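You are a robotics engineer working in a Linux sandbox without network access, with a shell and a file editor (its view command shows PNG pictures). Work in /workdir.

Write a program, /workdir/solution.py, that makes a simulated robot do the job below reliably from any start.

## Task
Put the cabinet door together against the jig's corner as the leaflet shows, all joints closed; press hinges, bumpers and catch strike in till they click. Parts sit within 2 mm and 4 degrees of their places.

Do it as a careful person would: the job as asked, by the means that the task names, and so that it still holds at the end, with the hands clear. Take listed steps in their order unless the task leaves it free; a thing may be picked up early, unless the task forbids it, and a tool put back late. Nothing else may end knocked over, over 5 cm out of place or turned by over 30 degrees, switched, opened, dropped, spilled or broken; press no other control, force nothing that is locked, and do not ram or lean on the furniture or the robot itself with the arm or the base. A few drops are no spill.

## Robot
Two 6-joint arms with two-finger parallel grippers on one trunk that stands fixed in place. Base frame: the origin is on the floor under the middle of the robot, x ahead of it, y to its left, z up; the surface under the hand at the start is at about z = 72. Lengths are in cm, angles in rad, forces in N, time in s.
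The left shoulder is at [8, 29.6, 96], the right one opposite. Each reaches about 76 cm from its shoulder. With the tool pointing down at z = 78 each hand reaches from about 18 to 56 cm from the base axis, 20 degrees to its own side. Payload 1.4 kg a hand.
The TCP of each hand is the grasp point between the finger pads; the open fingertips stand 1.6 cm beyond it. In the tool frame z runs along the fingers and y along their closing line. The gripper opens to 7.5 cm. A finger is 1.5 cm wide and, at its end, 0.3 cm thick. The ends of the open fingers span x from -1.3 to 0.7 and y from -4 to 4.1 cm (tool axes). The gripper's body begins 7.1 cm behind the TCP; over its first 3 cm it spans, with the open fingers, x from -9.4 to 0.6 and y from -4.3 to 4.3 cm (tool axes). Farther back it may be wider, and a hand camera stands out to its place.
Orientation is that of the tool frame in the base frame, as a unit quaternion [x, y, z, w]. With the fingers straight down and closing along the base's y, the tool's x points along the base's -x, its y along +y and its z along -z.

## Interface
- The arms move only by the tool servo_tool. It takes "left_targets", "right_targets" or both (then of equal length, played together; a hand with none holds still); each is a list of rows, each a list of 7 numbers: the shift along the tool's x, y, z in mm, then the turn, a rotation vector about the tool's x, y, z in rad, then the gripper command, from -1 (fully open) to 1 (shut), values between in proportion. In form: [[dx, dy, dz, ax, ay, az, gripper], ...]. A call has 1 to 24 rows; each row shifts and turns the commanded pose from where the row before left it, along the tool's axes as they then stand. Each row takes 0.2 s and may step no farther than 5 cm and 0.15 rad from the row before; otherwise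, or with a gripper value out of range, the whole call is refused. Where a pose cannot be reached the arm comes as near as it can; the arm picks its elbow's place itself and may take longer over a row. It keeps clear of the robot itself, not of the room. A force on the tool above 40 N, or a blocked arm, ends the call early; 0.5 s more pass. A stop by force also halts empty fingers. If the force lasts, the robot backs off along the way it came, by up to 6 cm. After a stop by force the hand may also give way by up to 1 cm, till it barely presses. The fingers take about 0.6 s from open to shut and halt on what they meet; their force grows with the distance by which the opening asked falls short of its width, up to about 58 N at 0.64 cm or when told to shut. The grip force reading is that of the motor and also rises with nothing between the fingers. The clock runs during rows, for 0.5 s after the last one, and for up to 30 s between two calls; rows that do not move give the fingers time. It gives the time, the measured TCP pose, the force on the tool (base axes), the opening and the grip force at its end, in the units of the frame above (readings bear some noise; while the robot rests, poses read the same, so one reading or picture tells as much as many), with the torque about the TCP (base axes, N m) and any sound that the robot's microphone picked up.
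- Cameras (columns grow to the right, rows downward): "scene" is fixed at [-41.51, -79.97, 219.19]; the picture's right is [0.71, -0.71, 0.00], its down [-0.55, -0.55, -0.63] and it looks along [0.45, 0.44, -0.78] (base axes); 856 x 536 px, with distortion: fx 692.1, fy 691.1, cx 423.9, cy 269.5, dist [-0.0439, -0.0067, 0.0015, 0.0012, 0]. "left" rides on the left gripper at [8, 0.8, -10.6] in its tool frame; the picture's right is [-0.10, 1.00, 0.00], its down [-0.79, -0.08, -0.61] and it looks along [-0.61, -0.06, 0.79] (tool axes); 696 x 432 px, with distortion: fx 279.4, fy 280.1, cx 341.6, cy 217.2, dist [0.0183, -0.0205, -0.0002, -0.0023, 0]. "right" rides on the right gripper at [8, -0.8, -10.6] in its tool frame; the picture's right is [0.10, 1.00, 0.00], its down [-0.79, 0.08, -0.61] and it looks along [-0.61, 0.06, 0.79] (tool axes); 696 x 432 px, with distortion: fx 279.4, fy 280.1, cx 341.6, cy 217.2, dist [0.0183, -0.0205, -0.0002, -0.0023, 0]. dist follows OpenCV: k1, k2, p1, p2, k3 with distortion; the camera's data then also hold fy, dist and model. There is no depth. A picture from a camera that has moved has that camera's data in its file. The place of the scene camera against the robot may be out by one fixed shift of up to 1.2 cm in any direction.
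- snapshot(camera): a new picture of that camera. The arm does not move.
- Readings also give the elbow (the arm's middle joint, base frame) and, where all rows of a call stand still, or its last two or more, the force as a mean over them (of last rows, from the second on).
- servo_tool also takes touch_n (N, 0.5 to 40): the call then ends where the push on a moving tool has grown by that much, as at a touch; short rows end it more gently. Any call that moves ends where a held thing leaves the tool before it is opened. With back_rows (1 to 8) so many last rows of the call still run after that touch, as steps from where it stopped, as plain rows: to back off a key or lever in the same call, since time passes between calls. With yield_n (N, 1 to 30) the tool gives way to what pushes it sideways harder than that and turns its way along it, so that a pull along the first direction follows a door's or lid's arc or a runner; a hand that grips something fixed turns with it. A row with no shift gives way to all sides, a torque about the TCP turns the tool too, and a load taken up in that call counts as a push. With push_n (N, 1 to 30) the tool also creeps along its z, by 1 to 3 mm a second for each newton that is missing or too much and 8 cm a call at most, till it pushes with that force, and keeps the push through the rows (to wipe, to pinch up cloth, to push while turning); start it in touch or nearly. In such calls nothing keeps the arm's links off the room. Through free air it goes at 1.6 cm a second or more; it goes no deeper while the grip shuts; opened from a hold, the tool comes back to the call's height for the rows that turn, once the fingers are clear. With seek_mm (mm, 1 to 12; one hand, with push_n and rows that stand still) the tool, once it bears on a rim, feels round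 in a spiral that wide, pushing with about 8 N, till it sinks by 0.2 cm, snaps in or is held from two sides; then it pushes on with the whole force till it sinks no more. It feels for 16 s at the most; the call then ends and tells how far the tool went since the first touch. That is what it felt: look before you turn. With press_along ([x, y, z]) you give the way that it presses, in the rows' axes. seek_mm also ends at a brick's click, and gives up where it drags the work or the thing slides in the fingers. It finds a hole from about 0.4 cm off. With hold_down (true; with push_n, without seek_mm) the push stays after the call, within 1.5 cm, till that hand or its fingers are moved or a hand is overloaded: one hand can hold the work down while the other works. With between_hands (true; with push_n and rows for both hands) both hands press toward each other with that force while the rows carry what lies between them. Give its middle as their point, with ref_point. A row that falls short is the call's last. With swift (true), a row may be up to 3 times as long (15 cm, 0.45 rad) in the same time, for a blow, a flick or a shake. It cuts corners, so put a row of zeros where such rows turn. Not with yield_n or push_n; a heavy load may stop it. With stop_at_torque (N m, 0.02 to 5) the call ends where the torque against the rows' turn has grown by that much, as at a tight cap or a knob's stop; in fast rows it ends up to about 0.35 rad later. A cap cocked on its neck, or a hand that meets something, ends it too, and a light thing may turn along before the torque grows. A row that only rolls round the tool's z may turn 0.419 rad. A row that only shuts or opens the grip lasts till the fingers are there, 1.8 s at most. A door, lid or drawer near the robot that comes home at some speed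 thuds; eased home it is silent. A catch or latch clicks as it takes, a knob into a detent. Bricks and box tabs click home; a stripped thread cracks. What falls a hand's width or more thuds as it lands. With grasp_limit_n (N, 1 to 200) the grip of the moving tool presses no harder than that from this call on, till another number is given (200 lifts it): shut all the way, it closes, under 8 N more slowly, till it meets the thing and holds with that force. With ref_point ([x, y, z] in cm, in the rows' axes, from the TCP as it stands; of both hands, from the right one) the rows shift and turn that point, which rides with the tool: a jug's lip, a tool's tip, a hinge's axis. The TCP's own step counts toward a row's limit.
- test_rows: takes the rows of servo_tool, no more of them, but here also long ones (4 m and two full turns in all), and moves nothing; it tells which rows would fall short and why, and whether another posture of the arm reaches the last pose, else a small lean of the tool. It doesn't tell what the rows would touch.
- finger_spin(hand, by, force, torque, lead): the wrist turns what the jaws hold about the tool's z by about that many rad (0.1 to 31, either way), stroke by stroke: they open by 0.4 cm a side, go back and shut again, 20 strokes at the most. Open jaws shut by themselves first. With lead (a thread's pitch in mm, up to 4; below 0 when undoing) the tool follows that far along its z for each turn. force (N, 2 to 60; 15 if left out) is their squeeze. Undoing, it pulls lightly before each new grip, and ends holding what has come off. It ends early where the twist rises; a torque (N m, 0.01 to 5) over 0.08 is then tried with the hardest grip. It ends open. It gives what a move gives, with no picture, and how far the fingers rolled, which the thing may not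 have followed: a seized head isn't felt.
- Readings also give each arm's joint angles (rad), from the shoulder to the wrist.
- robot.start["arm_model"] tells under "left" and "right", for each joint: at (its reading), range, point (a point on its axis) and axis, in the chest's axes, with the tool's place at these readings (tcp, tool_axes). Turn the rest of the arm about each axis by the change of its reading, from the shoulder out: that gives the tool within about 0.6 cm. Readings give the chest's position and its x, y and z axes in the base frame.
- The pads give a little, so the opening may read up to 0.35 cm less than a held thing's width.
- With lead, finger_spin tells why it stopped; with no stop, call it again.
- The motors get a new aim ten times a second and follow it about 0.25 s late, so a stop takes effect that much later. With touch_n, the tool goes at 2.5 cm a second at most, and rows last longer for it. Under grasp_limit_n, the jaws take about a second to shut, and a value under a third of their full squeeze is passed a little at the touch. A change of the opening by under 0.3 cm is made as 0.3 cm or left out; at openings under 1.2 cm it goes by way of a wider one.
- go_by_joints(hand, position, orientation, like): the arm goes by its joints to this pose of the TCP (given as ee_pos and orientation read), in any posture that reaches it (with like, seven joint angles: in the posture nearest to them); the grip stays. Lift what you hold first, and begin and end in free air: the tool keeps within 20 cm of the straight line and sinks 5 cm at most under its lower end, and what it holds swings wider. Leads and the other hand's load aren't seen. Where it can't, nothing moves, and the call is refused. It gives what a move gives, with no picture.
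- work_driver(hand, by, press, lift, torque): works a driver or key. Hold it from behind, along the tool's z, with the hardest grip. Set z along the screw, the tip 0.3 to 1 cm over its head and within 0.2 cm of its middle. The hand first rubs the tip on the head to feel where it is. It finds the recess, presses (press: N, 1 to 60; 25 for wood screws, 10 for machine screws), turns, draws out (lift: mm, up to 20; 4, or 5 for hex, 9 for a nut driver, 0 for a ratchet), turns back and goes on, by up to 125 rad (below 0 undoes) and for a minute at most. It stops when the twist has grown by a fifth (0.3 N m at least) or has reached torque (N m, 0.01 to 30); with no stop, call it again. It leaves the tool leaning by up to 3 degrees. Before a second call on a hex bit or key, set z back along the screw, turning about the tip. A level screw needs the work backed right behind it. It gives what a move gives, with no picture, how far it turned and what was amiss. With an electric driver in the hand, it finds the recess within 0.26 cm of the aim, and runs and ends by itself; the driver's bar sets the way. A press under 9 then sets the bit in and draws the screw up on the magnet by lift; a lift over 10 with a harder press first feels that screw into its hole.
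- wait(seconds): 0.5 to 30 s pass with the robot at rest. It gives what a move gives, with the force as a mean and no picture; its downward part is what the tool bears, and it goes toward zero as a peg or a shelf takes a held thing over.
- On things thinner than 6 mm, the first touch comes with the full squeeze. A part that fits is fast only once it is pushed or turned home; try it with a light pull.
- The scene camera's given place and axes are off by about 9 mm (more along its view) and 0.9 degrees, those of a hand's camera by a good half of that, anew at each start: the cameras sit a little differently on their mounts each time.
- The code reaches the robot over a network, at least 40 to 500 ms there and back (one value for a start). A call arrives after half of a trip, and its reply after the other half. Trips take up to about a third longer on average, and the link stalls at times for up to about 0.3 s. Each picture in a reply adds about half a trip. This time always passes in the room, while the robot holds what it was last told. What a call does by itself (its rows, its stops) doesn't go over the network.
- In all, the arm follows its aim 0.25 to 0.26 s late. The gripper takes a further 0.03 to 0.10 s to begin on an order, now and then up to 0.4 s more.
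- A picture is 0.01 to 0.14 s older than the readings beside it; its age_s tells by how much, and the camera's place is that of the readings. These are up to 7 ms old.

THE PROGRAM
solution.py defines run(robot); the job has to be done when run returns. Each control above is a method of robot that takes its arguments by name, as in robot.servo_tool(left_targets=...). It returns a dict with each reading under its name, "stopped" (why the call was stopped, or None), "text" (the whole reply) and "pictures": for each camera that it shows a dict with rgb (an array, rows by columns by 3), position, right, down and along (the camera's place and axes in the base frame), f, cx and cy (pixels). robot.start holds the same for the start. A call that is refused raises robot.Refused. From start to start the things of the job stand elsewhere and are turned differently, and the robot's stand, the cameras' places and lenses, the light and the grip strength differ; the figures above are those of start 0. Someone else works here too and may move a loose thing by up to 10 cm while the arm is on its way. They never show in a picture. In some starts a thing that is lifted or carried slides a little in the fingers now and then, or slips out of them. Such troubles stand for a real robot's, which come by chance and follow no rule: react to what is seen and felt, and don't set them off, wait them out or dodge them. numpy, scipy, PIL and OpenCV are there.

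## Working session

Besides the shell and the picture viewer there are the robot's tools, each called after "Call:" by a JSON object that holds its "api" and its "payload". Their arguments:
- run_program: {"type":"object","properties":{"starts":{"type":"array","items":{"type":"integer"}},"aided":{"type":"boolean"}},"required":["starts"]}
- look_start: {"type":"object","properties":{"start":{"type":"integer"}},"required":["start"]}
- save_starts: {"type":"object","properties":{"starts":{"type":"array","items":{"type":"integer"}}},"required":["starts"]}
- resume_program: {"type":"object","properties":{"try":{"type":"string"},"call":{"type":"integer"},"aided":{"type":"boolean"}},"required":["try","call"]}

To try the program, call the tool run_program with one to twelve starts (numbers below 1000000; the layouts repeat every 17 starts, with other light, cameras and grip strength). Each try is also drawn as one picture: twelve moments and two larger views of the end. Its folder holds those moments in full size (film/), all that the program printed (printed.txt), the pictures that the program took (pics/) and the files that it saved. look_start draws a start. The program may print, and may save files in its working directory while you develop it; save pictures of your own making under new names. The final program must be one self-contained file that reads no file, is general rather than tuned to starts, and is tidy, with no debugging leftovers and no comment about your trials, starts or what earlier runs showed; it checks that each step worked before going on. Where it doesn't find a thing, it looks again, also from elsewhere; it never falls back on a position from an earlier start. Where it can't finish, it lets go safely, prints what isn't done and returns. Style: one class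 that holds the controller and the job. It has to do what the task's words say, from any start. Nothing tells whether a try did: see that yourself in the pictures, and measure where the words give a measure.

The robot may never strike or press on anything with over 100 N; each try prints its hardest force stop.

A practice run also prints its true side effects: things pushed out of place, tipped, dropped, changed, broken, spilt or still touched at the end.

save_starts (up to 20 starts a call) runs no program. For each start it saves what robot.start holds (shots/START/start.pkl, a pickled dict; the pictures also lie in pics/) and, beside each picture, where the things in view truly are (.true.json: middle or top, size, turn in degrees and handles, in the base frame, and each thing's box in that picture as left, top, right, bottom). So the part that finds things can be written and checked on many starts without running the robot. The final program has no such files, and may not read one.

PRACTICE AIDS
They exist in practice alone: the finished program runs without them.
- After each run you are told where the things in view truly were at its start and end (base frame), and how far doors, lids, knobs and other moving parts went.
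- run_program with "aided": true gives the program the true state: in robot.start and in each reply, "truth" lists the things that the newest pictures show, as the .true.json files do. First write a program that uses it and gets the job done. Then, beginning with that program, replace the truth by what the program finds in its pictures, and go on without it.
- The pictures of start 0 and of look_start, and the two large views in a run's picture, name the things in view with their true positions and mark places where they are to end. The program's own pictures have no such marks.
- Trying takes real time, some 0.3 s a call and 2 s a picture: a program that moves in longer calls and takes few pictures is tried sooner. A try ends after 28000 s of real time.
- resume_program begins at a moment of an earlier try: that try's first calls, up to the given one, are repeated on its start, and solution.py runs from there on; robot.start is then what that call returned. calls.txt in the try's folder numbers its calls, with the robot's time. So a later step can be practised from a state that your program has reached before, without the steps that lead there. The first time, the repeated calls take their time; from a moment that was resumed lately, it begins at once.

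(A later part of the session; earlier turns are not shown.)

```bash
cd /workdir; ls; ls dev dev/src; wc -l dev/src/*; ls runs | tail -20
```

```text
dev
pics
runs
shots
solution.py
start0
v
dev:
G.pkl
__pycache__
a1.py
an1.py
an2.py
ba0.py
ba1.py
build.sh
bund.pkl
c1.py
c2.py
c3.py
c42.py
cache
cam.py
core0.py
d1.py
d2.py
d3.py
data.py
devbot.py
devrun.py
door.py
door_old.py
e.py
e1.pkl
e1.py
e2.pkl
e2.py
e3.py
e4.py
e5.py
ed.py
eq.pkl
ev1.py
ev2.py
f1.py
f2.py
f3.py
fin2.py
fin3.py
finger.py
fingers.pkl
fit0.py
g1.py
g2.py
g3.py
g4.py
g5.py
g6.py
g7.py
h0.pkl
h1.py
h2.py
h3.py
h4.py
h5.py
h6.py
h7.py
h8.py
jig0.pkl
k1.py
kin.py
lay.pkl
lay.py
lg.sh
m1.py
m2.py
m3.py
m4.py
m5.py
m6.py
m7.py
m8.py
m9.py
mem.py
mont.py
o1.txt
o2.txt
o3.txt
o4.txt
p1.py
p2.py
p3.py
p4.py
p5.py
p6.py
proxy.py
q1.py
q2.py
q3.py
r1.py
r2.py
r3.py
src
src_bak1
src_bak2
src_bak3
src_bak4
src_bak5
src_bak6
src_bak7
stub_whole.py
t1.py
t2.py
t3.py
t4.py
t5.py
t6.py
v1.py
v2.py
v3.py
view.py
w1.pkl
w1.txt
w2.pkl
w2.txt
wide.py

dev/src:
00_head.py
10_robot.py
15_parts.py
20_pictures.py
25_fit.py
30_find.py
40_plan.py
50_class.py
60_handle.py
99_run.py
    81 dev/src/00_head.py
   155 dev/src/10_robot.py
   117 dev/src/15_parts.py
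   247 dev/src/20_pictures.py
   121 dev/src/25_fit.py
   246 dev/src/30_find.py
   189 dev/src/40_plan.py
   200 dev/src/50_class.py
   773 dev/src/60_handle.py
     4 dev/src/99_run.py
  2133 total
037_start34
037_start35
037_start36
037_start37
037_start39
037_start42
037_start43
037_start45
037_start50
038_start37
039_start37
040_start51
040_start52
040_start54
040_start55
040_start56
040_start57
040_start63
040_start65
040_start67
```

```bash
cd /workdir/dev/src; cat 00_head* 10_robot* 15_parts*
```

```text
"""Puts the plank door together in its jig and presses its hardware in.

Lengths are in cm. A pose is a 4 x 4 matrix in the base frame; most functions also take stacks of them.
The arms' readings are a few degrees off, so the job begins by calibrating both arms and their cameras
from pictures. Every part is then found in pictures, carried, pushed home and measured again.
"""
import contextlib
import itertools
from types import SimpleNamespace

import cv2
import numpy as np
from scipy import linalg, ndimage, optimize, sparse
from scipy.sparse.csgraph import connected_components
from scipy.spatial import ConvexHull
from scipy.spatial.transform import Rotation

X, Y, Z = np.eye(3)


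# ---------------------------------------------------------------- poses

def pose(shift=(0, 0, 0), turn=(0, 0, 0)):
    """The pose with this position and rotation vector."""
    shift, turn = np.broadcast_arrays(np.asarray(shift, float), np.asarray(turn, float))
    frame = np.zeros(shift.shape[:-1] + (4, 4))
    frame[..., :3, :3] = Rotation.from_rotvec(np.array(turn).reshape(-1, 3)).as_matrix().reshape(shift.shape + (3,))
    frame[..., :3, 3] = shift
    frame[..., 3, 3] = 1
    return frame


def turned(axis, degrees):
    return pose(turn=np.multiply.outer(np.radians(degrees), axis))


def inv(frame):
    back = np.zeros_like(frame)
    back[..., :3, :3] = np.swapaxes(frame[..., :3, :3], -1, -2)
    back[..., :3, 3:] = -back[..., :3, :3] @ frame[..., :3, 3:]
    back[..., 3, 3] = 1
    return back


def apply(frame, points):
    return np.asarray(points) @ np.swapaxes(frame[..., :3, :3], -1, -2) + frame[..., None, :3, 3]


def rotvec(frame):
    return Rotation.from_matrix(frame[..., :3, :3].reshape(-1, 3, 3)).as_rotvec().reshape(frame.shape[:-2] + (3,))


def nudged(frame, twist):
    """The pose shifted and turned about its own origin, both in base axes."""
    moved = pose(turn=twist[..., 3:]) @ frame
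    moved[..., :3, 3] = frame[..., :3, 3] + twist[..., :3]
    return moved


def twist_between(start, end):
    return np.concatenate([end[..., :3, 3] - start[..., :3, 3], rotvec(end @ inv(start))], -1)


def carried(start, end):
    """The matrix that turns a twist about one point into the same twist about another."""
    return np.block([[np.eye(3), np.cross(end - start, np.eye(3))], [np.zeros((3, 3)), np.eye(3)]])


def length(vectors):
    return np.linalg.norm(vectors, axis=-1)


def unit(vectors):
    return vectors / np.maximum(length(vectors), 1e-9)[..., None]


def grid(*axes):
    """All combinations of the given coordinates, one to a row."""
    return np.stack(np.meshgrid(*axes, indexing="ij"), -1).reshape(-1, len(axes)).astype(float)


# ---------------------------------------------------------------- the robot (the right arm mirrors the left)

HANDS = {"left": 1, "right": -1}
LINKS = np.array([[6, 30, 96], [2, 0, 0], [0, 0, 26.4], [24.5, 0, 6], [0, 0, -7.4], [0, 0, 0]])
AXES = np.array([-Z, Y, Y, Y, X, Z])
ZEROS = np.array([0, 0, 1, 1, 1, 0]) * np.pi / 2
LIMITS = np.array([[-2.583, -1.536, 0.3, -1.536, 0.035, -2.059], [3.019, 2.059, 3.054, 1.536, 3.107, 2.059]])
WRIST = np.array([-4.4, 0, -16.63])
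LINK_WEIGHTS = 9.8 * np.array([1.5, 1.0, 0.45, 0.4, 0.7])
DOWN = turned(Y, 180)
FULL_OPENING = 7.5
FRICTION = np.array([3, 6, 5.5, 5, 4.5, 4]) / 1000  # how far each joint trails its command
STIFFNESS = np.array([75, 75, 75, 11, 11, 10]) * 100  # N cm for each rad that a joint is off its command
FINGERTIP = np.array([-0.15, 0, 1.5])

# A finger's sections: z, the x of its sloping edge, and its thickness. Its straight edge lies at FINGER_FRONT.
FINGER_FRONT = 0.57
FINGER = np.array([[1.6, -0.9, 0.27], [0.9, -1.2, 0.38], [-0.4, -2.3, 0.57], [-1.6, -3.4, 0.86], [-2.4, -4.2, 1.15],
                   [-6.0, -8.4, 2.5], [-7.1, -9.4, 2.6]])
# Straight edges of the fingers' outline as the left camera sees it: the finger's side and two points.
FINGER_EDGES = np.array([
    [-1, 0.609, -2.380, -5.216, 0.603, -0.888, -1.665], [-1, 0.575, -0.625, -0.594, 0.578, -0.273, 1.335],
    [-1, -1.188, 0.000, 0.785, -3.973, -0.163, -2.320], [-1, 0.421, -2.475, -6.256, -1.277, -2.474, -6.257],
    [1, 0.568, 0.874, -1.566, 0.570, 2.175, -4.661], [1, 0.547, 0.292, 1.336, 0.554, 0.602, -0.407],
    [1, -1.033, -0.007, 0.949, -3.364, 0.107, -1.641], [1, 0.387, 2.465, -5.747, 0.389, 2.466, -6.721],
    [1, 0.153, 2.531, -6.939, -0.582, 2.537, -6.935], [1, 0.628, -1.481, -6.440, 0.611, -2.730, -6.430]])

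# Each joint truly stands off its reading by a constant, by its give under load and by its backlash.
JOINT_ERRORS = np.array([[0] * 6, [0, 5e-4, 7e-4, 8e-3, 11e-3, 9e-3], [24e-4, 5e-4, 5e-4, 10e-4, 15e-4, 5e-4]])
JOINT_ERROR_SPREAD = np.array([[1e-4, 0.007, 0.007, 0.035, 0.035, 0.035], [1e-4] * 3 + [1e-3] * 3, [4e-4] * 6])
MOUNT_SPREAD = np.repeat([0.8, 0.012], 3)
VIEW_SPREAD = np.repeat([0.03, 0.0008], 3)


def mirrored(hand, frame):
    flip = np.array([1, HANDS[hand], 1, 1])
    return frame * flip * flip[:, None]


def aimed(x, y, z, yaw=0, pitch=0, lean=0):
    """A tool pose: fingers down, then leant to the left, pitched outward and turned about the vertical."""
    return pose([x, y, z]) @ turned(Z, yaw) @ turned(Y, -pitch) @ turned(X, lean) @ DOWN


def drawn_mount(hand):
    """The camera's pose in the tool frame by the robot's data."""
    side = HANDS[hand]
    right, along = np.array([-0.0975 * side, 0.9952, 0]), np.array([-0.6083, -0.0596 * side, 0.7915])
    axes = np.column_stack([right, np.cross(along, right), along])
    return pose([8, 0.8 * side, -10.6], Rotation.from_matrix(axes).as_rotvec())


def forward(hand, joints):
    """The frames of the six joints and of the tool."""
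    frame, frames = np.eye(4), []
    for i in range(6):
        frame = frame @ pose(LINKS[i], np.multiply.outer(joints[..., i] - ZEROS[i], AXES[i]))
        frames.append(frame)
    frames.append(frame @ DOWN @ pose(-WRIST))
    return mirrored(hand, np.stack(frames, -3))


def inverse(hand, tool):
    """The joint angles for a tool pose, elbow up. Out of reach, the elbow's angle falls outside its limits."""
    link = mirrored(hand, tool) @ pose(WRIST) @ DOWN
    x, y, z = np.moveaxis(link[..., :3, 3] - LINKS[0], -1, 0)
    swing = -np.arctan2(y, x)
    wrist = pose(turn=np.multiply.outer(swing, Z)) @ link
    pitch = np.arctan2(wrist[..., 0, 2], wrist[..., 2, 2])
    out = np.hypot(x, y) - LINKS[1, 0] - LINKS[4, 2] * np.sin(pitch)
    up = z - LINKS[4, 2] * np.cos(pitch)
    upper, fore = length(LINKS[2]), length(LINKS[3])
    bend = np.arccos(np.clip((out ** 2 + up ** 2 - upper ** 2 - fore ** 2) / (2 * upper * fore), -1, 1))
    lift = np.arctan2(out, up) - np.arctan2(fore * np.sin(bend), upper + fore * np.cos(bend))
    elbow = bend + np.arctan2(LINKS[3, 2], LINKS[3, 0])
    side = np.pi / 2 - np.arcsin(np.clip(wrist[..., 1, 2], -1, 1))
    roll = np.arctan2(wrist[..., 1, 0], wrist[..., 1, 1])
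    return np.stack([swing, lift, elbow, pitch + np.pi - lift - elbow, side, roll], -1)


def slack(joints):
    """How far the joint nearest to a limit is from it."""
    return np.minimum(joints - LIMITS[0], LIMITS[1] - joints).min(-1)


def jacobian(hand, frames, point):
    """For each joint, the twist that it gives to a point riding with the tool."""
    axes = HANDS[hand] * np.einsum("...jik,jk->...ji", frames[..., :6, :3, :3], AXES * [1, HANDS[hand], 1])
    return np.concatenate([np.cross(axes, point[..., None, :] - frames[..., :6, :3, 3]), axes], -1)


def bearing(arm, frames, force):
    """The joints' torques, in N cm, with which the arm's working point exerts a force."""
    levers = jacobian(arm.hand, frames, apply(frames[..., -1, :, :], [arm.point])[..., 0, :])[..., :3]
    return np.einsum("...ij,...j->...i", levers, force @ base_of(arm)[:3, :3])


def error_terms(arm, joints, force):
    """What JOINT_ERRORS are multiplied by. The arm's drift is the way that each joint last moved."""
    frames = forward(arm.hand, joints)
    origins = frames[..., :3, 3]
    centres = [(origins[..., i, :] + origins[..., i + 1, :]) / 2 for i in range(1, 5)]
    centres.append(apply(frames[..., 6, :, :], [[WRIST[0], 0, -10]])[..., 0, :])
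    torque = -(bearing(arm, frames, force) + sum(weight * jacobian(arm.hand, frames, centre)[..., 2] * (np.arange(6) <= i + 1)
                                                 for i, (weight, centre) in enumerate(zip(LINK_WEIGHTS, centres)))) / 100
    return np.stack([np.ones_like(torque), torque, np.clip(torque / 0.05 - arm.drift, -1, 1)], -2)


def finger_points(opening, sections=FINGER, across=(0, 1)):
    """Points on the outer and inner faces of both fingers, in the tool frame."""
    points = np.array([[FINGER_FRONT + (back - FINGER_FRONT) * part, opening / 2 + layer * thickness * (1 - part / 2), z]
                       for z, back, thickness in sections for part in across for layer in (0, 1)])
    return np.stack([points, points * [1, -1, 1]])


def base_of(arm):
    return pose(arm.state[24:27], arm.state[27:30])


def joints_for(arm, tools):
    """The joint angles that the arm reads with its tool truly at these poses, but for its give."""
    return inverse(arm.hand, inv(base_of(arm)) @ tools) - arm.state[:6]


def off_body(points):
    """How far points in the robot's frame are from its platform, the arms' feet and the mast."""
    x, y, z = np.moveaxis(points, -1, 0)
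    above = np.minimum(z - 85, np.minimum(np.hypot(x - 6, np.abs(y) - 30) - 7, np.hypot(x, y) - 9))
    return np.maximum(np.maximum(x - 16.8, np.abs(y) - 44.5), above)


def eased(count):
    parts = np.linspace(0, 1, count + 1)
    return 0.4 * parts + 0.6 * parts ** 2 * (3 - 2 * parts)


def between(arm, start, end, parts):
    """Poses between two, as the joints turn evenly; where the tool turns little, it keeps to the straight line."""
    parts = parts[:, None]
    joints = joints_for(arm, start) * (1 - parts) + joints_for(arm, end) * parts
    path = base_of(arm) @ forward(arm.hand, joints + arm.state[:6])[:, -1]
    if length(twist_between(start, end)[3:]) < 0.3:
        path[:, :3, 3] = start[:3, 3] * (1 - parts) + end[:3, 3] * parts
    return path


def reachable_steps(start, path):
    """The path with its first poses drawn toward the start, so that no step is longer than a row may be."""
    path = path.copy()
    for i, goal in enumerate(path):
        step = twist_between(start, goal)
        start = path[i] = nudged(start, step / max(1, length(step[:3]) / 4.9, length(step[3:]) / 0.148))
    return path


# ---------------------------------------------------------------- the parts
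# The jig's frame is the world: its origin is the inner corner on the plate, x runs to the far fence, y to the left one.

BENCH = -0.6
TABLE, WOOD, WHITE, PLATE, METAL, RUBBER = range(6)


def box(x, y, z, bevel=0.0):
    cuts = (1 - np.eye(3)) * bevel if bevel else np.zeros((1, 3))
    return np.concatenate([grid(*([low + cut, high - cut] for (low, high), cut in zip((x, y, z), row))) for row in cuts])


def lathe(profile, x=0.0, y=0.0, sides=16):
    """Points round an upright axis; the profile lists radii and heights."""
    angles = np.arange(sides) * 2 * np.pi / sides
    return np.array([[x + r * np.cos(angle), y - r * np.sin(angle), z] for r, z in profile for angle in angles])


def rim(corners, closed=True, spacing=0.45, trim=0.25):
    """Points and directions along a polygon's sides. Seen from above, the light face lies to their left."""
    corners, rows = np.asarray(corners, float), []
    for start, end in zip(corners[:None if closed else -1], np.roll(corners, -1, 0)):
        span = length(end - start)
        places = np.linspace(trim, span - trim, int(span / spacing) + 1) if span > 3 * trim else [span / 2]
        rows += [[start + (end - start) * place / span, (end - start) / span] for place in places]
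    return np.array(rows)


def top_rim(piece):
    (x0, y0, _), (x1, y1, z) = piece.min(0), piece.max(0)
    return rim([[x0, y0, z], [x1, y0, z], [x1, y1, z], [x0, y1, z]])


def shape(name, colour, pieces, rests=(0,), rims=None, turns=(0,), **more):
    """A kind of thing: convex pieces, the tilts about its y at which it rests, and the turns that leave it the same."""
    points = np.concatenate(pieces)
    rests = np.array([pose(-apply(tilt, points)[:, 2].min() * Z) @ tilt for tilt in turned(Y, rests)])
    faces = [np.unique(ConvexHull(piece).equations.round(5), axis=0) for piece in pieces]
    return SimpleNamespace(name=name, colour=colour, pieces=pieces, faces=faces, points=points, rests=rests, rims=rims,
                           middle=(points.min(0) + points.max(0)) / 2, turns=turned(Z, turns), **more)


def board(name, colour, size, holes=(), groove=None, tongues=()):
    """A flat part with holes (x, y, radius) in its top. Its marks are spots that look darker than those beside them."""
    half = np.array(size) / 2
    body = box(*np.column_stack([-half, half]))
    rims = [top_rim(body)] + [rim(lathe([(r, half[2])], x, y, 24 if r > 1 else 8)) for x, y, r in holes]
    marks = [[[x, y, half[2]], (r + 0.5) * X, Z] for x, y, r in holes]
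    if groove is not None:
        along = np.cross(groove, Z) * half
        marks += [[groove * half + along * part + 0.1 * Z, 0.58 * Z, groove] for part in (-0.7, -0.35, 0, 0.35, 0.7)]
    return shape(name, colour, [body, *tongues], rims=np.concatenate(rims), turns=(0,) if marks else (0, 180), half=half,
                 marks=np.array(marks))


HINGE_STILE = board("hinge stile", WOOD, (5.5, 28, 1.9), groove=-X,
                    holes=[hole for y in (-8, 8) for hole in ((0.5, y, 1.75), (-0.45, y - 2.35, 0.4), (-0.45, y + 2.35, 0.4))])
CATCH_STILE = board("catch stile", WOOD, (5.5, 28, 1.9), groove=X, holes=[(-1, y, 0.41) for y in (-11.5, 0, 11.5)])
RAIL = board("rail", WOOD, (12, 5, 1.9), groove=-Y, tongues=[box((-6.7, 6.7), (-1.75, 2.5), (-0.3, 0.3))])
PLANK = board("plank", WHITE, (4.4, 19.4, 0.6))
BLOCK = board("block", WOOD, (2.5, 13, 1.5))
HINGE = shape("hinge", METAL, rests=(0, -105), pieces=[
    lathe([(1.53, -1.2), (1.73, -0.95), (1.73, 0)]), lathe([(1.88, 0), (1.88, 0.1)]), box((-1.9, 0.3), (-3.1, 3.1), (0, 0.1)),
    *(lathe([(0.28, -1), (0.39, -0.8), (0.39, 0)], -0.95, y, 8) for y in (-2.35, 2.35)),
    box((0.27, 0.95), (-0.64, 0.64), (0, 2)), box((-0.1, 1.3), (-0.85, 0.85), (1.5, 6.6), 0.12)])
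BUMPER = shape("bumper", RUBBER, rests=(-90, 0, 180), turns=np.arange(-90, 90, 15), pieces=[
    lathe([(0.7, 0), (0.7, 0.85), (0.5, 1.1)]), lathe([(0.3, -0.9), (0.4, -0.75), (0.4, 0)])])
STRIKE = shape("catch strike", METAL, rests=(0, -90, 180), turns=np.arange(-90, 90, 15), pieces=[
    lathe([(0.9, 0), (0.9, 0.93), (0.84, 1)]), lathe([(0.32, -0.8), (0.4, -0.68), (0.4, 0)])])
STRIPS = [box((-16.72, -6.3), (y - 0.6, y + 0.6), (0, 0.62)) for y in (-9, -19)]
FENCES = [box((0, 1.5), (-30.5, 1.5), (0, 1.2)), box((-26.5, 0), (0, 1.5), (0, 1.2))]
RACK = [box((x - 0.5, x + 0.5), (-53.7, -33.5), (BENCH, 0.3)) for x in (-10.2, -22.2)] + [box((-22, -10), (-34.5, -33.5), (BENCH, 0.3))]
JIG = shape("jig", PLATE, [box((-26.5, 1.5), (-30.5, 1.5), (BENCH, 0)), *STRIPS, *FENCES, *RACK], rims=np.concatenate(
    [*map(top_rim, STRIPS), rim([[-0.5, -30.5, 0], [-26.5, -30.5, 0], [-26.5, -0.5, 0]], False),
     rim([[0.07, -0.5, 0], [0.07, -29.5, 0]], False)]))
LEAN = np.array([0.47, 0, 0.883])
LEAFLET = shape("leaflet", WHITE, [np.concatenate([grid(np.linspace(-21.3, 21.3, 9), np.linspace(0, 30, 7), [-0.3]) @ [Y, LEAN, X],
                                                   grid([5, 10, 15, 19], [-21.3, 21.3], [0, 0.3])])],
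                rims=rim([21 * Y + 14 * LEAN, 21 * Y, -21 * Y, -21 * Y + 14 * LEAN], False))
BOARDS = HINGE_STILE, CATCH_STILE, RAIL, RAIL, PLANK, PLANK, PLANK
HARDWARE = HINGE, HINGE, BUMPER, BUMPER, STRIKE
LOOK_ALIKE = {WOOD: [WOOD], WHITE: [WHITE], METAL: [WHITE, METAL, RUBBER], RUBBER: [METAL, RUBBER]}


# The boards in the leaflet's order: each one's place, where it may be let go from there, and the pushes that take it home.
# The grooves are deeper than the planks need, so a push of no force is stopped by sight; each plank moves the last one on.
DOOR = [(HINGE_STILE, pose([-2.75, -14, 0.95]), grid([-4.75, -6.75, -8.75], [-0.6], [0.62]), [(Y, 5), (X, 5), (Y, 5)]),
        (RAIL, pose([-11.5, -2.5, 0.95]), [[-1.2, -1, 0]], [(Y, 5), (X, 5)]),
        (PLANK, pose([-7.25, -14, 0.92]), [[-1.75, -1.3, 0]], [(Y, 3), (X, 0)]),
        (PLANK, pose([-11.58, -14, 0.92]), [[-1.45, -1.3, 0]], [(Y, 3), (X, 0)]),
        (PLANK, pose([-15.9, -14, 0.92]), [[-0.3, -2.9, 0]], [(X, 0), (Y, 3), (X, 0)]),
        (RAIL, pose([-11.5, -25.5, 0.95], np.pi * Z), [[-1.2, -1.7, 0]], [(X, 4), (Y, 0), (X, 5)]),
        (CATCH_STILE, pose([-20.25, -14, 0.95]), [[-1.55, -0.5, 0]], [(Y, 5), (X, 5)])]
# The hardware in the leaflet's order: the stile that takes it, and the mouth of its hole there.
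SEATS = [(HINGE, HINGE_STILE, [0.5, 8, 0.95]), (HINGE, HINGE_STILE, [0.5, -8, 0.95]), (STRIKE, CATCH_STILE, [-1, 0, 0.95]),
         (BUMPER, CATCH_STILE, [-1, 11.5, 0.95]), (BUMPER, CATCH_STILE, [-1, -11.5, 0.95])]


def thing_at(kind, frame):
    return SimpleNamespace(kind=kind, pose=frame, riders=[], goal=None, home=False)


def top_of(thing):
    return apply(thing.pose, thing.kind.points)[:, 2].max()


def near_jig(points, margin):
    """Whether any of these points is over the jig's plate or within a margin of it."""
    plate = JIG.pieces[0][:, :2]
    return (np.abs(points[..., :2] - plate.mean(0)) < np.ptp(plate, axis=0) / 2 + margin).all(-1).any(-1)


def shift_to(thing, frame):
    """Gives a thing a new pose; the hardware that sits in it goes along."""
    for rider in thing.riders:
        rider.pose = frame @ inv(thing.pose) @ rider.pose
    thing.pose = frame
```

```bash
cd /workdir/dev/src; cat 20_pictures* 25_fit*
```

```text
# ---------------------------------------------------------------- pictures

BENCH_TONE = np.float32([55, 100, 128])
# By material: how its tones step at its outline, from outside to inside.
TINTS = {WOOD: [2, 0, 0], WHITE: [1, 0.5, 0], PLATE: [2, 0, 0], METAL: [0, 1, 0], RUBBER: [-0.3, 1, 0]}


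def pixels(view, local):
    """Where points given in the camera's frame appear in its picture."""
    depth = np.maximum(local[..., 2], 0.5)
    x, y = local[..., 0] / depth, local[..., 1] / depth
    k1, k2, p1, p2 = view.distortion[:4].tolist()
    r = x * x + y * y
    fade = 3.2 / np.maximum(r, 3.2)
    gain = 1 + fade * r * (k1 + fade * r * k2)
    (fx, _, cx), (_, fy, cy) = view.lens[:2].tolist()
    return np.stack([fx * (x * gain + fade * (2 * p1 * x * y + p2 * (r + 2 * x * x))) + cx,
                     fy * (y * gain + fade * (p1 * (r + 2 * y * y) + 2 * p2 * x * y)) + cy], -1).astype(np.float32)


def sample(image, spots, mode=cv2.INTER_LINEAR):
    """The image's values at these pixel positions; zero outside it."""
    flat = spots.reshape(-1, 2).astype(np.float32)
    padded = np.concatenate([flat, np.zeros((1024 - len(flat) % 1024, 2), np.float32)]).reshape(-1, 1024, 2)
    values = cv2.remap(image, padded, None, mode).reshape(-1, *image.shape[2:])[:len(flat)]
    return values.reshape(spots.shape[:-1] + image.shape[2:])


def project(view, points):
    """Pixels of base-frame points, and which of them the picture shows clear of the gripper."""
    back = inv(view.pose).astype(points.dtype)
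    local = points @ back[:3, :3].T + back[:3, 3]
    spots = pixels(view, local)
    return spots, (local[..., 2] > 1) & (sample(view.clear, spots, cv2.INTER_NEAREST) > 0)


def rays(view, spots):
    """Directions of these pixels in the camera's frame, at unit depth."""
    flat = cv2.undistortPointsIter(np.asarray(spots, float).reshape(-1, 1, 2), view.lens, view.distortion, None, None,
                                   (cv2.TERM_CRITERIA_COUNT, 20, 0)).reshape(-1, 2)
    return np.column_stack([flat, np.ones(len(flat))])


def paint(image, view, pieces, value, margin=0):
    """Fills in the outlines of convex pieces given in the camera's frame."""
    for piece in pieces:
        outline = cv2.convexHull(np.round(pixels(view, piece) * 8).astype(np.int32))
        cv2.fillConvexPoly(image, outline, value, shift=3)
        if margin:
            cv2.polylines(image, [outline], True, value, 2 * margin, shift=3)
    return image


def clear_of_gripper(view, mount):
    """The mask of pixels that show neither the camera's own gripper nor the lens's rim."""
    rows, columns = view.rgb.shape[:2]
    mask = np.zeros((rows, columns), np.uint8)
    cv2.circle(mask, (columns // 2, rows // 2), int(1.3 * view.lens[0, 0]), 1, -1)
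    mask[:2], mask[-2:], mask[:, :2], mask[:, -2:] = 0, 0, 0, 0
    pieces = [side for i in range(len(FINGER) - 1) for side in finger_points(view.opening, FINGER[i:i + 2])]
    pieces.append(grid([-9.4, 0.8], [-4.6, 4.6], [-9, -6.3]))
    return paint(mask, view, [apply(inv(mount), piece) for piece in pieces], 0, margin=3)


def log_tones(rgb):
    """Brightness, blueness and greenness, as logarithms: a shadow changes the first one alone."""
    logs = np.log(rgb.astype(np.float32) + 6)
    return logs @ np.array([[1 / 3, -1, -0.5], [1 / 3, 0, 1], [1 / 3, 1, -0.5]], np.float32)


def bench_tone(views, points):
    """The log_tones of the bench top, the brownest thing among these points, as one camera sees it."""
    sights = [(view, *project(view, points)) for view in views]
    tones = log_tones(np.concatenate([sample(cv2.blur(view.rgb, (3, 3)), spots[seen]) for view, spots, seen in sights]))
    brown = np.abs(tones[:, 1] - np.percentile(tones[:, 1], 12)) < 0.06
    return np.median(tones[brown], 0)


def toned(rgb, bench):
    """The picture in brightness, blueness and greenness, scaled so that the bench top reads BENCH_TONE."""
    tones = log_tones(cv2.GaussianBlur(rgb.astype(np.float32), (0, 0), 0.6)) - bench
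    tones[..., 0] = np.exp(tones[..., 0]) - 1
    return np.clip(BENCH_TONE + 0.5 + tones * np.float32([BENCH_TONE[0], 100, 100]), 0, 255).astype(np.uint8)


def likeness(tones, colour):
    """From 0 to 1, how much these tones look like that material."""
    light, blue, green = np.moveaxis(tones.astype(np.float32) - BENCH_TONE, -1, 0)

    def above(values, low, high):
        return np.clip((values - low) / (high - low), 0, 1)

    if colour == TABLE:
        return above(blue, 30, 15) * above(green, -11, -6)
    if colour == WOOD:
        return above(light + blue, -10, 90) * above(blue, 48, 36)
    if colour == WHITE:
        return above(light, 5, 50) * above(blue, 30, 45)
    if colour == PLATE:
        return above(green, -4, -10) * above(light, 10, -15)
    if colour == METAL:
        return above(blue - 22 * above(light, 5, -25), 25, 45)
    return above(blue, 45, 70) * above(light, 10, -10)


def plane(low, high, step, z):
    """A level grid of points, x along the rows and y along the columns."""
    xs, ys = np.arange(low[0], high[0], step), np.arange(low[1], high[1], step)
    return grid(xs, ys, [z]).astype(np.float32).reshape(len(xs), len(ys), 3)


# ---------------------------------------------------------------- calibration

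def outline_distance(rgb):
    """Signed distance in pixels to the outline of the dark gripper before a light wall, at threefold size."""
    grey = cv2.resize(rgb.mean(2, dtype=np.float32), None, fx=3, fy=3, interpolation=cv2.INTER_CUBIC)
    rows, columns = grey.shape
    split = cv2.threshold(grey[rows // 2:, columns // 5:-columns // 5].clip(0, 255).astype(np.uint8), 0, 1, cv2.THRESH_OTSU)[0]
    low, high = (cv2.blur(spread(grey, np.ones((25, 25))), (9, 9)) for spread in (cv2.erode, cv2.dilate))
    dark = grey < np.where((low < split) & (high > split) & (high - low > 70), (low + high) / 2, split)
    outlines = cv2.findContours(dark.astype(np.uint8), cv2.RETR_EXTERNAL, cv2.CHAIN_APPROX_NONE)[0]
    gripper = max(outlines, key=lambda outline: cv2.pointPolygonTest(outline, (columns / 2, 0.95 * rows), True))
    inside = cv2.drawContours(np.zeros(dark.shape, np.uint8), [gripper], -1, 1, -1)
    distance = cv2.distanceTransform(1 - inside, cv2.DIST_L2, 5) - cv2.distanceTransform(inside, cv2.DIST_L2, 5)
    return cv2.GaussianBlur(distance + inside - np.float32(0.5), (0, 0), 1.2) / 3


def mount_from_fingers(hand, views):
    """The twist from the drawn to the true camera mount by the fingers' outline, and the misfit in pixels."""
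    maps = [outline_distance(view.rgb) for view in views]
    along = np.linspace(0, 1, 7)[:, None, None]
    edges = FINGER_EDGES[:, 1:4] * (1 - along) + FINGER_EDGES[:, 4:] * along

    def misfit(scaled):
        back, parts = inv(nudged(drawn_mount(hand), scaled * MOUNT_SPREAD)), []
        for view, distance in zip(views, maps):
            points = (edges + FINGER_EDGES[:, :1] * view.opening / 2 * Y).reshape(-1, 3) * [1, HANDS[hand], 1]
            spots = pixels(view, apply(back, points)) * 3 + 1
            parts.append(ndimage.map_coordinates(distance, spots.T[::-1], order=1, mode="nearest"))
        return np.concatenate(parts + [0.3 * scaled])

    def slopes(scaled):
        return optimize.approx_fprime(scaled, misfit, 0.01)

    fit = optimize.least_squares(misfit, np.zeros(6), slopes, loss="soft_l1", f_scale=0.5)
    return fit.x * MOUNT_SPREAD, np.percentile(np.abs(fit.fun), 80)


def matched_features(views, level):
    """Features of the bench in all views: the view and the ray of each, and the pairs that look alike."""
    sift = cv2.SIFT_create(contrastThreshold=0.015, edgeThreshold=6, enable_precise_upscale=True)
    found = []
    for view in views:
        y = view.pose[1, 3]
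        points = plane([14, y - 33], [76, y + 33], 0.12, level)
        spots, seen = project(view, points)
        flat = sample(cv2.cvtColor(view.rgb, cv2.COLOR_RGB2GRAY), spots, cv2.INTER_CUBIC)
        keys = sift.detect(flat, cv2.erode(seen.astype(np.uint8), np.ones((11, 11))))
        keys = [cv2.KeyPoint(*key.pt, key.size, 0, key.response, key.octave)
                for key in {key.pt: key for key in keys if key.size < 12}.values()]
        looks = sift.compute(flat, keys)[1]
        at = np.array([key.pt for key in keys])
        places = points[0, 0] + np.column_stack([at[:, ::-1] * 0.12, np.zeros(len(at))])
        found.append((places, rays(view, project(view, places)[0]), np.sqrt(looks / looks.sum(1, keepdims=True))))
    first = np.cumsum([0] + [len(places) for places, _, _ in found])
    pairs = []
    for (i, a), (j, b) in itertools.combinations(enumerate(found), 2):
        alike = (a[2] @ b[2].T) * (length(a[0][:, None] - b[0]) < 8)
        rows, best = np.arange(len(alike)), alike.argmax(1)
        second, top = np.partition(alike, -2)[:, -2:].T
        good = (alike.argmax(0)[best] == rows) & (top > 0.9) & (1 - top < 0.55 * (1 - second))
        if good.sum() >= 8:
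            pairs.append(np.column_stack([first[i] + rows[good], first[j] + best[good]]))
    owners = np.repeat(np.arange(len(views)), np.diff(first))
    return owners, np.concatenate([ray for _, ray, _ in found]), np.concatenate(pairs)


def true_frames(hand, state, joints, terms):
    """The frames of forward by a calibration state: the joints' errors, the camera mount's, then the robot's pose."""
    return pose(state[24:27], state[27:30]) @ forward(hand, joints + (terms * state[:18].reshape(3, 6)).sum(-2))


def modelled_cameras(views, state):
    """Camera poses and their derivatives by the state, which goes on with a small twist for each view."""
    hand, terms = views[0].hand, np.array([view.terms for view in views])
    frames = true_frames(hand, state, np.array([view.joints for view in views]), terms)
    cameras = frames[:, -1] @ nudged(drawn_mount(hand), state[18:24])
    by_joints = np.tile(jacobian(hand, frames, cameras[:, :3, 3]).transpose(0, 2, 1), 3) * terms.reshape(-1, 1, 18)
    by_base = [carried(state[24:27], camera[:3, 3]) for camera in cameras]
    slopes = np.concatenate([by_joints, np.kron(np.eye(2), frames[:, -1, :3, :3]), by_base], 2).reshape(-1, 30)
    return nudged(cameras, state[30:].reshape(-1, 6)), np.hstack([slopes, np.eye(len(slopes))])


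def adjust_bundle(views, state, prior, spread, sightings, level, level_spread, scales):
    """Fits the state and the landmarks to sightings (view, landmark, ray).

    Returns them, the state's information matrix and each sighting's misfit in pixels.
    """
    owners, marks, directions = sightings
    count, rows, focal = marks.max() + 1, np.arange(len(marks) + 1), views[0].lens[0, 0]
    cameras = modelled_cameras(views, state)[0][owners]
    sight = np.einsum("nij,nj->ni", cameras[:, :3, :3], directions)
    hits = cameras[:, :3, 3] + sight * ((level - cameras[:, 2, 3]) / sight[:, 2])[:, None]
    points = np.column_stack([np.bincount(marks, column) / np.bincount(marks) for column in hits.T])
    for scale in scales:
        cameras, slopes = modelled_cameras(views, state)
        turn, reach = cameras[owners, :3, :3], points[marks] - cameras[owners, :3, 3]
        local = np.einsum("nji,nj->ni", turn, reach)
        image = local[:, :2] / local[:, 2:]
        error = (directions[:, :2] - image) * focal
        weight = 2 / scale / np.sqrt(1 + (length(error) / scale) ** 2)
        by_point = (np.eye(3)[:2] - image[:, :, None] * Z) @ turn.transpose(0, 2, 1)
        by_point *= (weight * focal / local[:, 2])[:, None, None]
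        by_camera = np.concatenate([-by_point, np.cross(by_point, reach[:, None])], 2)
        blocks = np.tile(np.diag([0.01, 0.01, level_spread ** -2]), (count, 1, 1))
        np.add.at(blocks, marks, by_point.transpose(0, 2, 1) @ by_point)
        undo = sparse.bsr_matrix((np.linalg.inv(blocks), np.arange(count), np.arange(count + 1)))
        by_point = sparse.bsr_matrix((by_point, marks, rows))
        by_camera = sparse.bsr_matrix((by_camera, owners, rows), (2 * len(marks), 6 * len(views)))
        pull, mixed = (error * weight[:, None]).ravel(), by_camera.T @ by_point
        point_pull = by_point.T @ pull + np.outer(level - points[:, 2], Z).ravel() / level_spread ** 2
        normal = slopes.T @ (by_camera.T @ by_camera - mixed @ undo @ mixed.T).toarray() @ slopes
        drive = slopes.T @ (by_camera.T @ pull - mixed @ (undo @ point_pull))
        normal += np.diag(spread ** -2)
        step = np.linalg.solve(normal, drive + (prior - state) / spread ** 2)
        state = state + step
        points += (undo @ (point_pull - mixed.T @ (slopes @ step))).reshape(-1, 3)
    return state, points, normal, length(error)


def calibration(views, mount, level):
    """The state of modelled_cameras that explains how the bench looks in one arm's views, and its information matrix."""
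    prior = np.r_[JOINT_ERRORS.ravel(), mount, np.zeros(6 + 6 * len(views))]
    spread = np.r_[JOINT_ERROR_SPREAD.ravel(), np.repeat([0.015, 0.0007, 1e-5, 1e-6], 3), np.tile(VIEW_SPREAD, len(views))]
    owners, directions, pairs = matched_features(views, level)
    ends = pairs.ravel()
    sightings = owners[ends], np.arange(len(ends)) // 2, directions[ends]
    state, points, _, misfit = adjust_bundle(views, prior, prior, spread, sightings, level, 1.0, np.geomspace(60, 3, 9))
    pairs = pairs[(misfit.reshape(-1, 2).max(1) < 2.5) & (np.abs(points[:, 2] - level) < 3)]
    tracks = connected_components(sparse.coo_matrix((np.ones(len(pairs)), pairs.T), (len(owners),) * 2), False)[1]
    sizes, seen_from = np.bincount(tracks), np.bincount(np.unique(np.column_stack([tracks, owners]), axis=0)[:, 0])
    keep = ((sizes >= 3) & (sizes == seen_from))[tracks]
    sightings = owners[keep], np.unique(tracks[keep], return_inverse=True)[1], directions[keep]
    scales = np.r_[np.geomspace(4, 0.6, 6), [0.6] * 5]
    state, _, information, _ = adjust_bundle(views, state, prior, spread, sightings, level, 100.0, scales)
    information[24:30] = information[:, 24:30] = 0
    return state, information
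# ---------------------------------------------------------------- fitting a part's edges to pictures

def silhouette(view, pieces, local):
    """Points and directions, in the part's frame, along the outline of its convex pieces at this pose."""
    flats = [pixels(view, apply(local, piece)) for piece in pieces]
    hulls = [cv2.convexHull(flat, clockwise=True, returnPoints=False)[:, 0] for flat in flats]
    rows = []
    for i, (piece, flat, hull) in enumerate(zip(pieces, flats, hulls)):
        ring = np.append(hull, hull[0])
        travelled = np.r_[0, np.cumsum(length(np.diff(flat[ring], axis=0)))]
        marks = np.arange(1, travelled[-1], max(3, travelled[-1] / 60))
        side = np.searchsorted(travelled, marks) - 1
        direction = np.diff(piece[ring], axis=0)[side]
        points = piece[ring[side]] + direction * ((marks - travelled[side]) / np.diff(travelled)[side])[:, None]
        spots, outside = pixels(view, apply(local, points)), np.ones(len(points), bool)
        for j, other in enumerate(hulls):
            if j != i:
                corners = flats[j][other]
                inward = unit(np.roll(corners, -1, 0) - corners)[:, ::-1] * [1, -1]
                outside &= ((spots[:, None] - corners) * inward).sum(2).min(1) < -1
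        rows.append(np.stack([points, unit(direction)], 1)[outside])
    return np.concatenate(rows)


def edge_matches(view, kind, frame, reach):
    """Looks across each visible edge of the model, this many cm either way, for steps in the picture's tones.

    Returns the edges' points, pixels and outward normals, and for each its steps' offsets and strengths.
    """
    local = inv(view.pose) @ frame
    edges = silhouette(view, kind.pieces, local) if kind.rims is None else kind.rims
    edges = edges[project(view, apply(frame, edges[:, 0]))[1]]
    spots = pixels(view, apply(local, edges[:, 0]))
    along = unit(pixels(view, apply(local, edges[:, 0] + 0.05 * edges[:, 1])) - spots)
    normals = along[:, ::-1] * [-1, 1]
    span = np.clip(reach * view.lens[0, 0] / length(local[:3, 3]), 3, 24)
    offsets = np.arange(-round(span) - 1, round(span) + 1.1, 0.5)
    lines = spots[:, None] + normals[:, None] * offsets[:, None]
    profile = np.mean([sample(view.tones, lines + along[:, None] * k) for k in (-1.2, 0, 1.2)], 0, np.float32)
    steps = (profile[:, :-3] - profile[:, 3:]) / 1.5
    # The lens blurs in linear light, so an edge lies nearer to its bright side than the steepest step does.
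    light = profile[:, :-3, 0] + profile[:, 3:, 0]
    steps[..., 0] *= 1.1 * light / (ndimage.maximum_filter1d(light, 11) + 1)
    slope = np.maximum(steps @ TINTS[kind.colour], 0.4 * length(steps))
    before, peak, after = slope[:, :-2], slope[:, 1:-1], slope[:, 2:]
    strength = peak ** 3 / (peak ** 3 + 8 ** 3) * (peak >= before) * (peak > after)
    strength *= sample(view.clear, lines[:, 2:-3], cv2.INTER_NEAREST)
    if kind.rims is not None:
        strength[:, 1:] *= np.cumprod(1 - 0.6 * strength, 1)[:, :-1]
    found = offsets[2:-3] + 0.25 + 0.25 * np.clip((after - before) / (2 * peak - before - after + 1e-6), -1, 1)
    return edges[:, 0], spots, normals, found, strength


def edge_equations(view, frame, matches, blur):
    """Normal equations for the twist that takes the frame's edges to their matches, and which are there already."""
    points, spots, normals, found, strength = matches
    points = apply(frame, points)
    local = apply(inv(view.pose), points)
    scale = view.lens[0, 0] / length(local)[:, None]
    gaps = found - ((pixels(view, local) - spots) * normals).sum(1, keepdims=True)
    likely = strength * np.exp(-0.5 * (gaps / np.maximum(blur * scale, 0.8)) ** 2)
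    weight = likely.sum(1) / (likely.sum(1) + 0.1) / (1 + (0.06 * scale[:, 0]) ** 2)
    error = (likely * gaps).sum(1) / (likely.sum(1) + 1e-9)
    across = np.column_stack([normals, -(normals * local[:, :2]).sum(1) / local[:, 2]]) @ view.pose[:3, :3].T
    rows = np.column_stack([across, np.cross(points - frame[:3, 3], across)]) * view.lens[0, 0] / local[:, 2:]
    hits = np.minimum(2 * (strength * (np.abs(gaps) < np.maximum(1.2, 0.07 * scale))).sum(1), 1)
    return rows.T * weight @ rows, rows.T @ (weight * error), hits


def stages(reach):
    """How far edges are looked for, and how widely their matches are then weighed, from coarse to fine."""
    return (reach, np.array([0.6, 0.4, 0.25]) * reach), (reach / 2, np.array([0.15, 0.08, 0.05]) * reach), (0.15, [0.02] * 2)


def fit_edges(kind, guess, views, freedom, reach=0.6):
    """The pose near the guess at which the model's edges lie on the pictures', and the share of them that do.

    The rows of freedom are the twists by which the guess may be off.
    """
    state = np.zeros(len(freedom))
    for span, blurs in stages(reach):
        matches = [edge_matches(view, kind, nudged(guess, state @ freedom), span) for view in views]
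        for blur in blurs:
            frame = nudged(guess, state @ freedom)
            normal, drive, hits = zip(*(edge_equations(view, frame, *pair, blur) for view, *pair in zip(views, matches)))
            normal = freedom @ sum(normal) @ freedom.T + np.eye(len(state))
            state = state + np.linalg.solve(normal, freedom @ sum(drive) - state)
    return nudged(guess, state @ freedom), np.concatenate([*hits, np.zeros(5)]).mean()


def best_fit(kind, guesses, views, freedom, reach):
    return max((fit_edges(kind, guess, views, freedom, reach) for guess in guesses), key=lambda fit: fit[1])


def loose(shift, height, tilt, yaw):
    """How far a pose may be off: level shift and height in cm, tilt and yaw in degrees."""
    return np.diag([shift, shift, height, *np.radians([tilt, tilt, yaw])])


def registration(views, prior, information, things):
    """The calibration state that also puts the edges of things (kind, pose, freedom) where the views show them."""
    ends = np.cumsum([len(prior)] + [len(freedom) for _, _, freedom in things])
    information = linalg.block_diag(information, np.eye(ends[-1] - ends[0]))
    state = prior = np.r_[prior, np.zeros(ends[-1] - ends[0])]
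    columns = np.eye(len(state))
    for span, blurs in stages(0.5):
        matches = {}
        for blur in blurs:
            cameras, slopes = modelled_cameras(views, state[:ends[0]])
            normal, drive = information.copy(), information @ (prior - state)
            for (i, view), (j, (kind, guess, freedom)) in itertools.product(enumerate(views), enumerate(things)):
                own = freedom.T @ columns[ends[j]:ends[j + 1]]
                view.pose, frame = cameras[i], nudged(guess, own @ state)
                if (i, j) not in matches:
                    matches[i, j] = edge_matches(view, kind, frame, span)
                square, pull, _ = edge_equations(view, frame, matches[i, j], blur)
                rows = own - carried(view.pose[:3, 3], frame[:3, 3]) @ slopes[6 * i:6 * i + 6] @ columns[:ends[0]]
                normal += rows.T @ square @ rows
                drive += rows.T @ pull
            state = state + np.linalg.solve(normal, drive)
    return state[:ends[0]]
```

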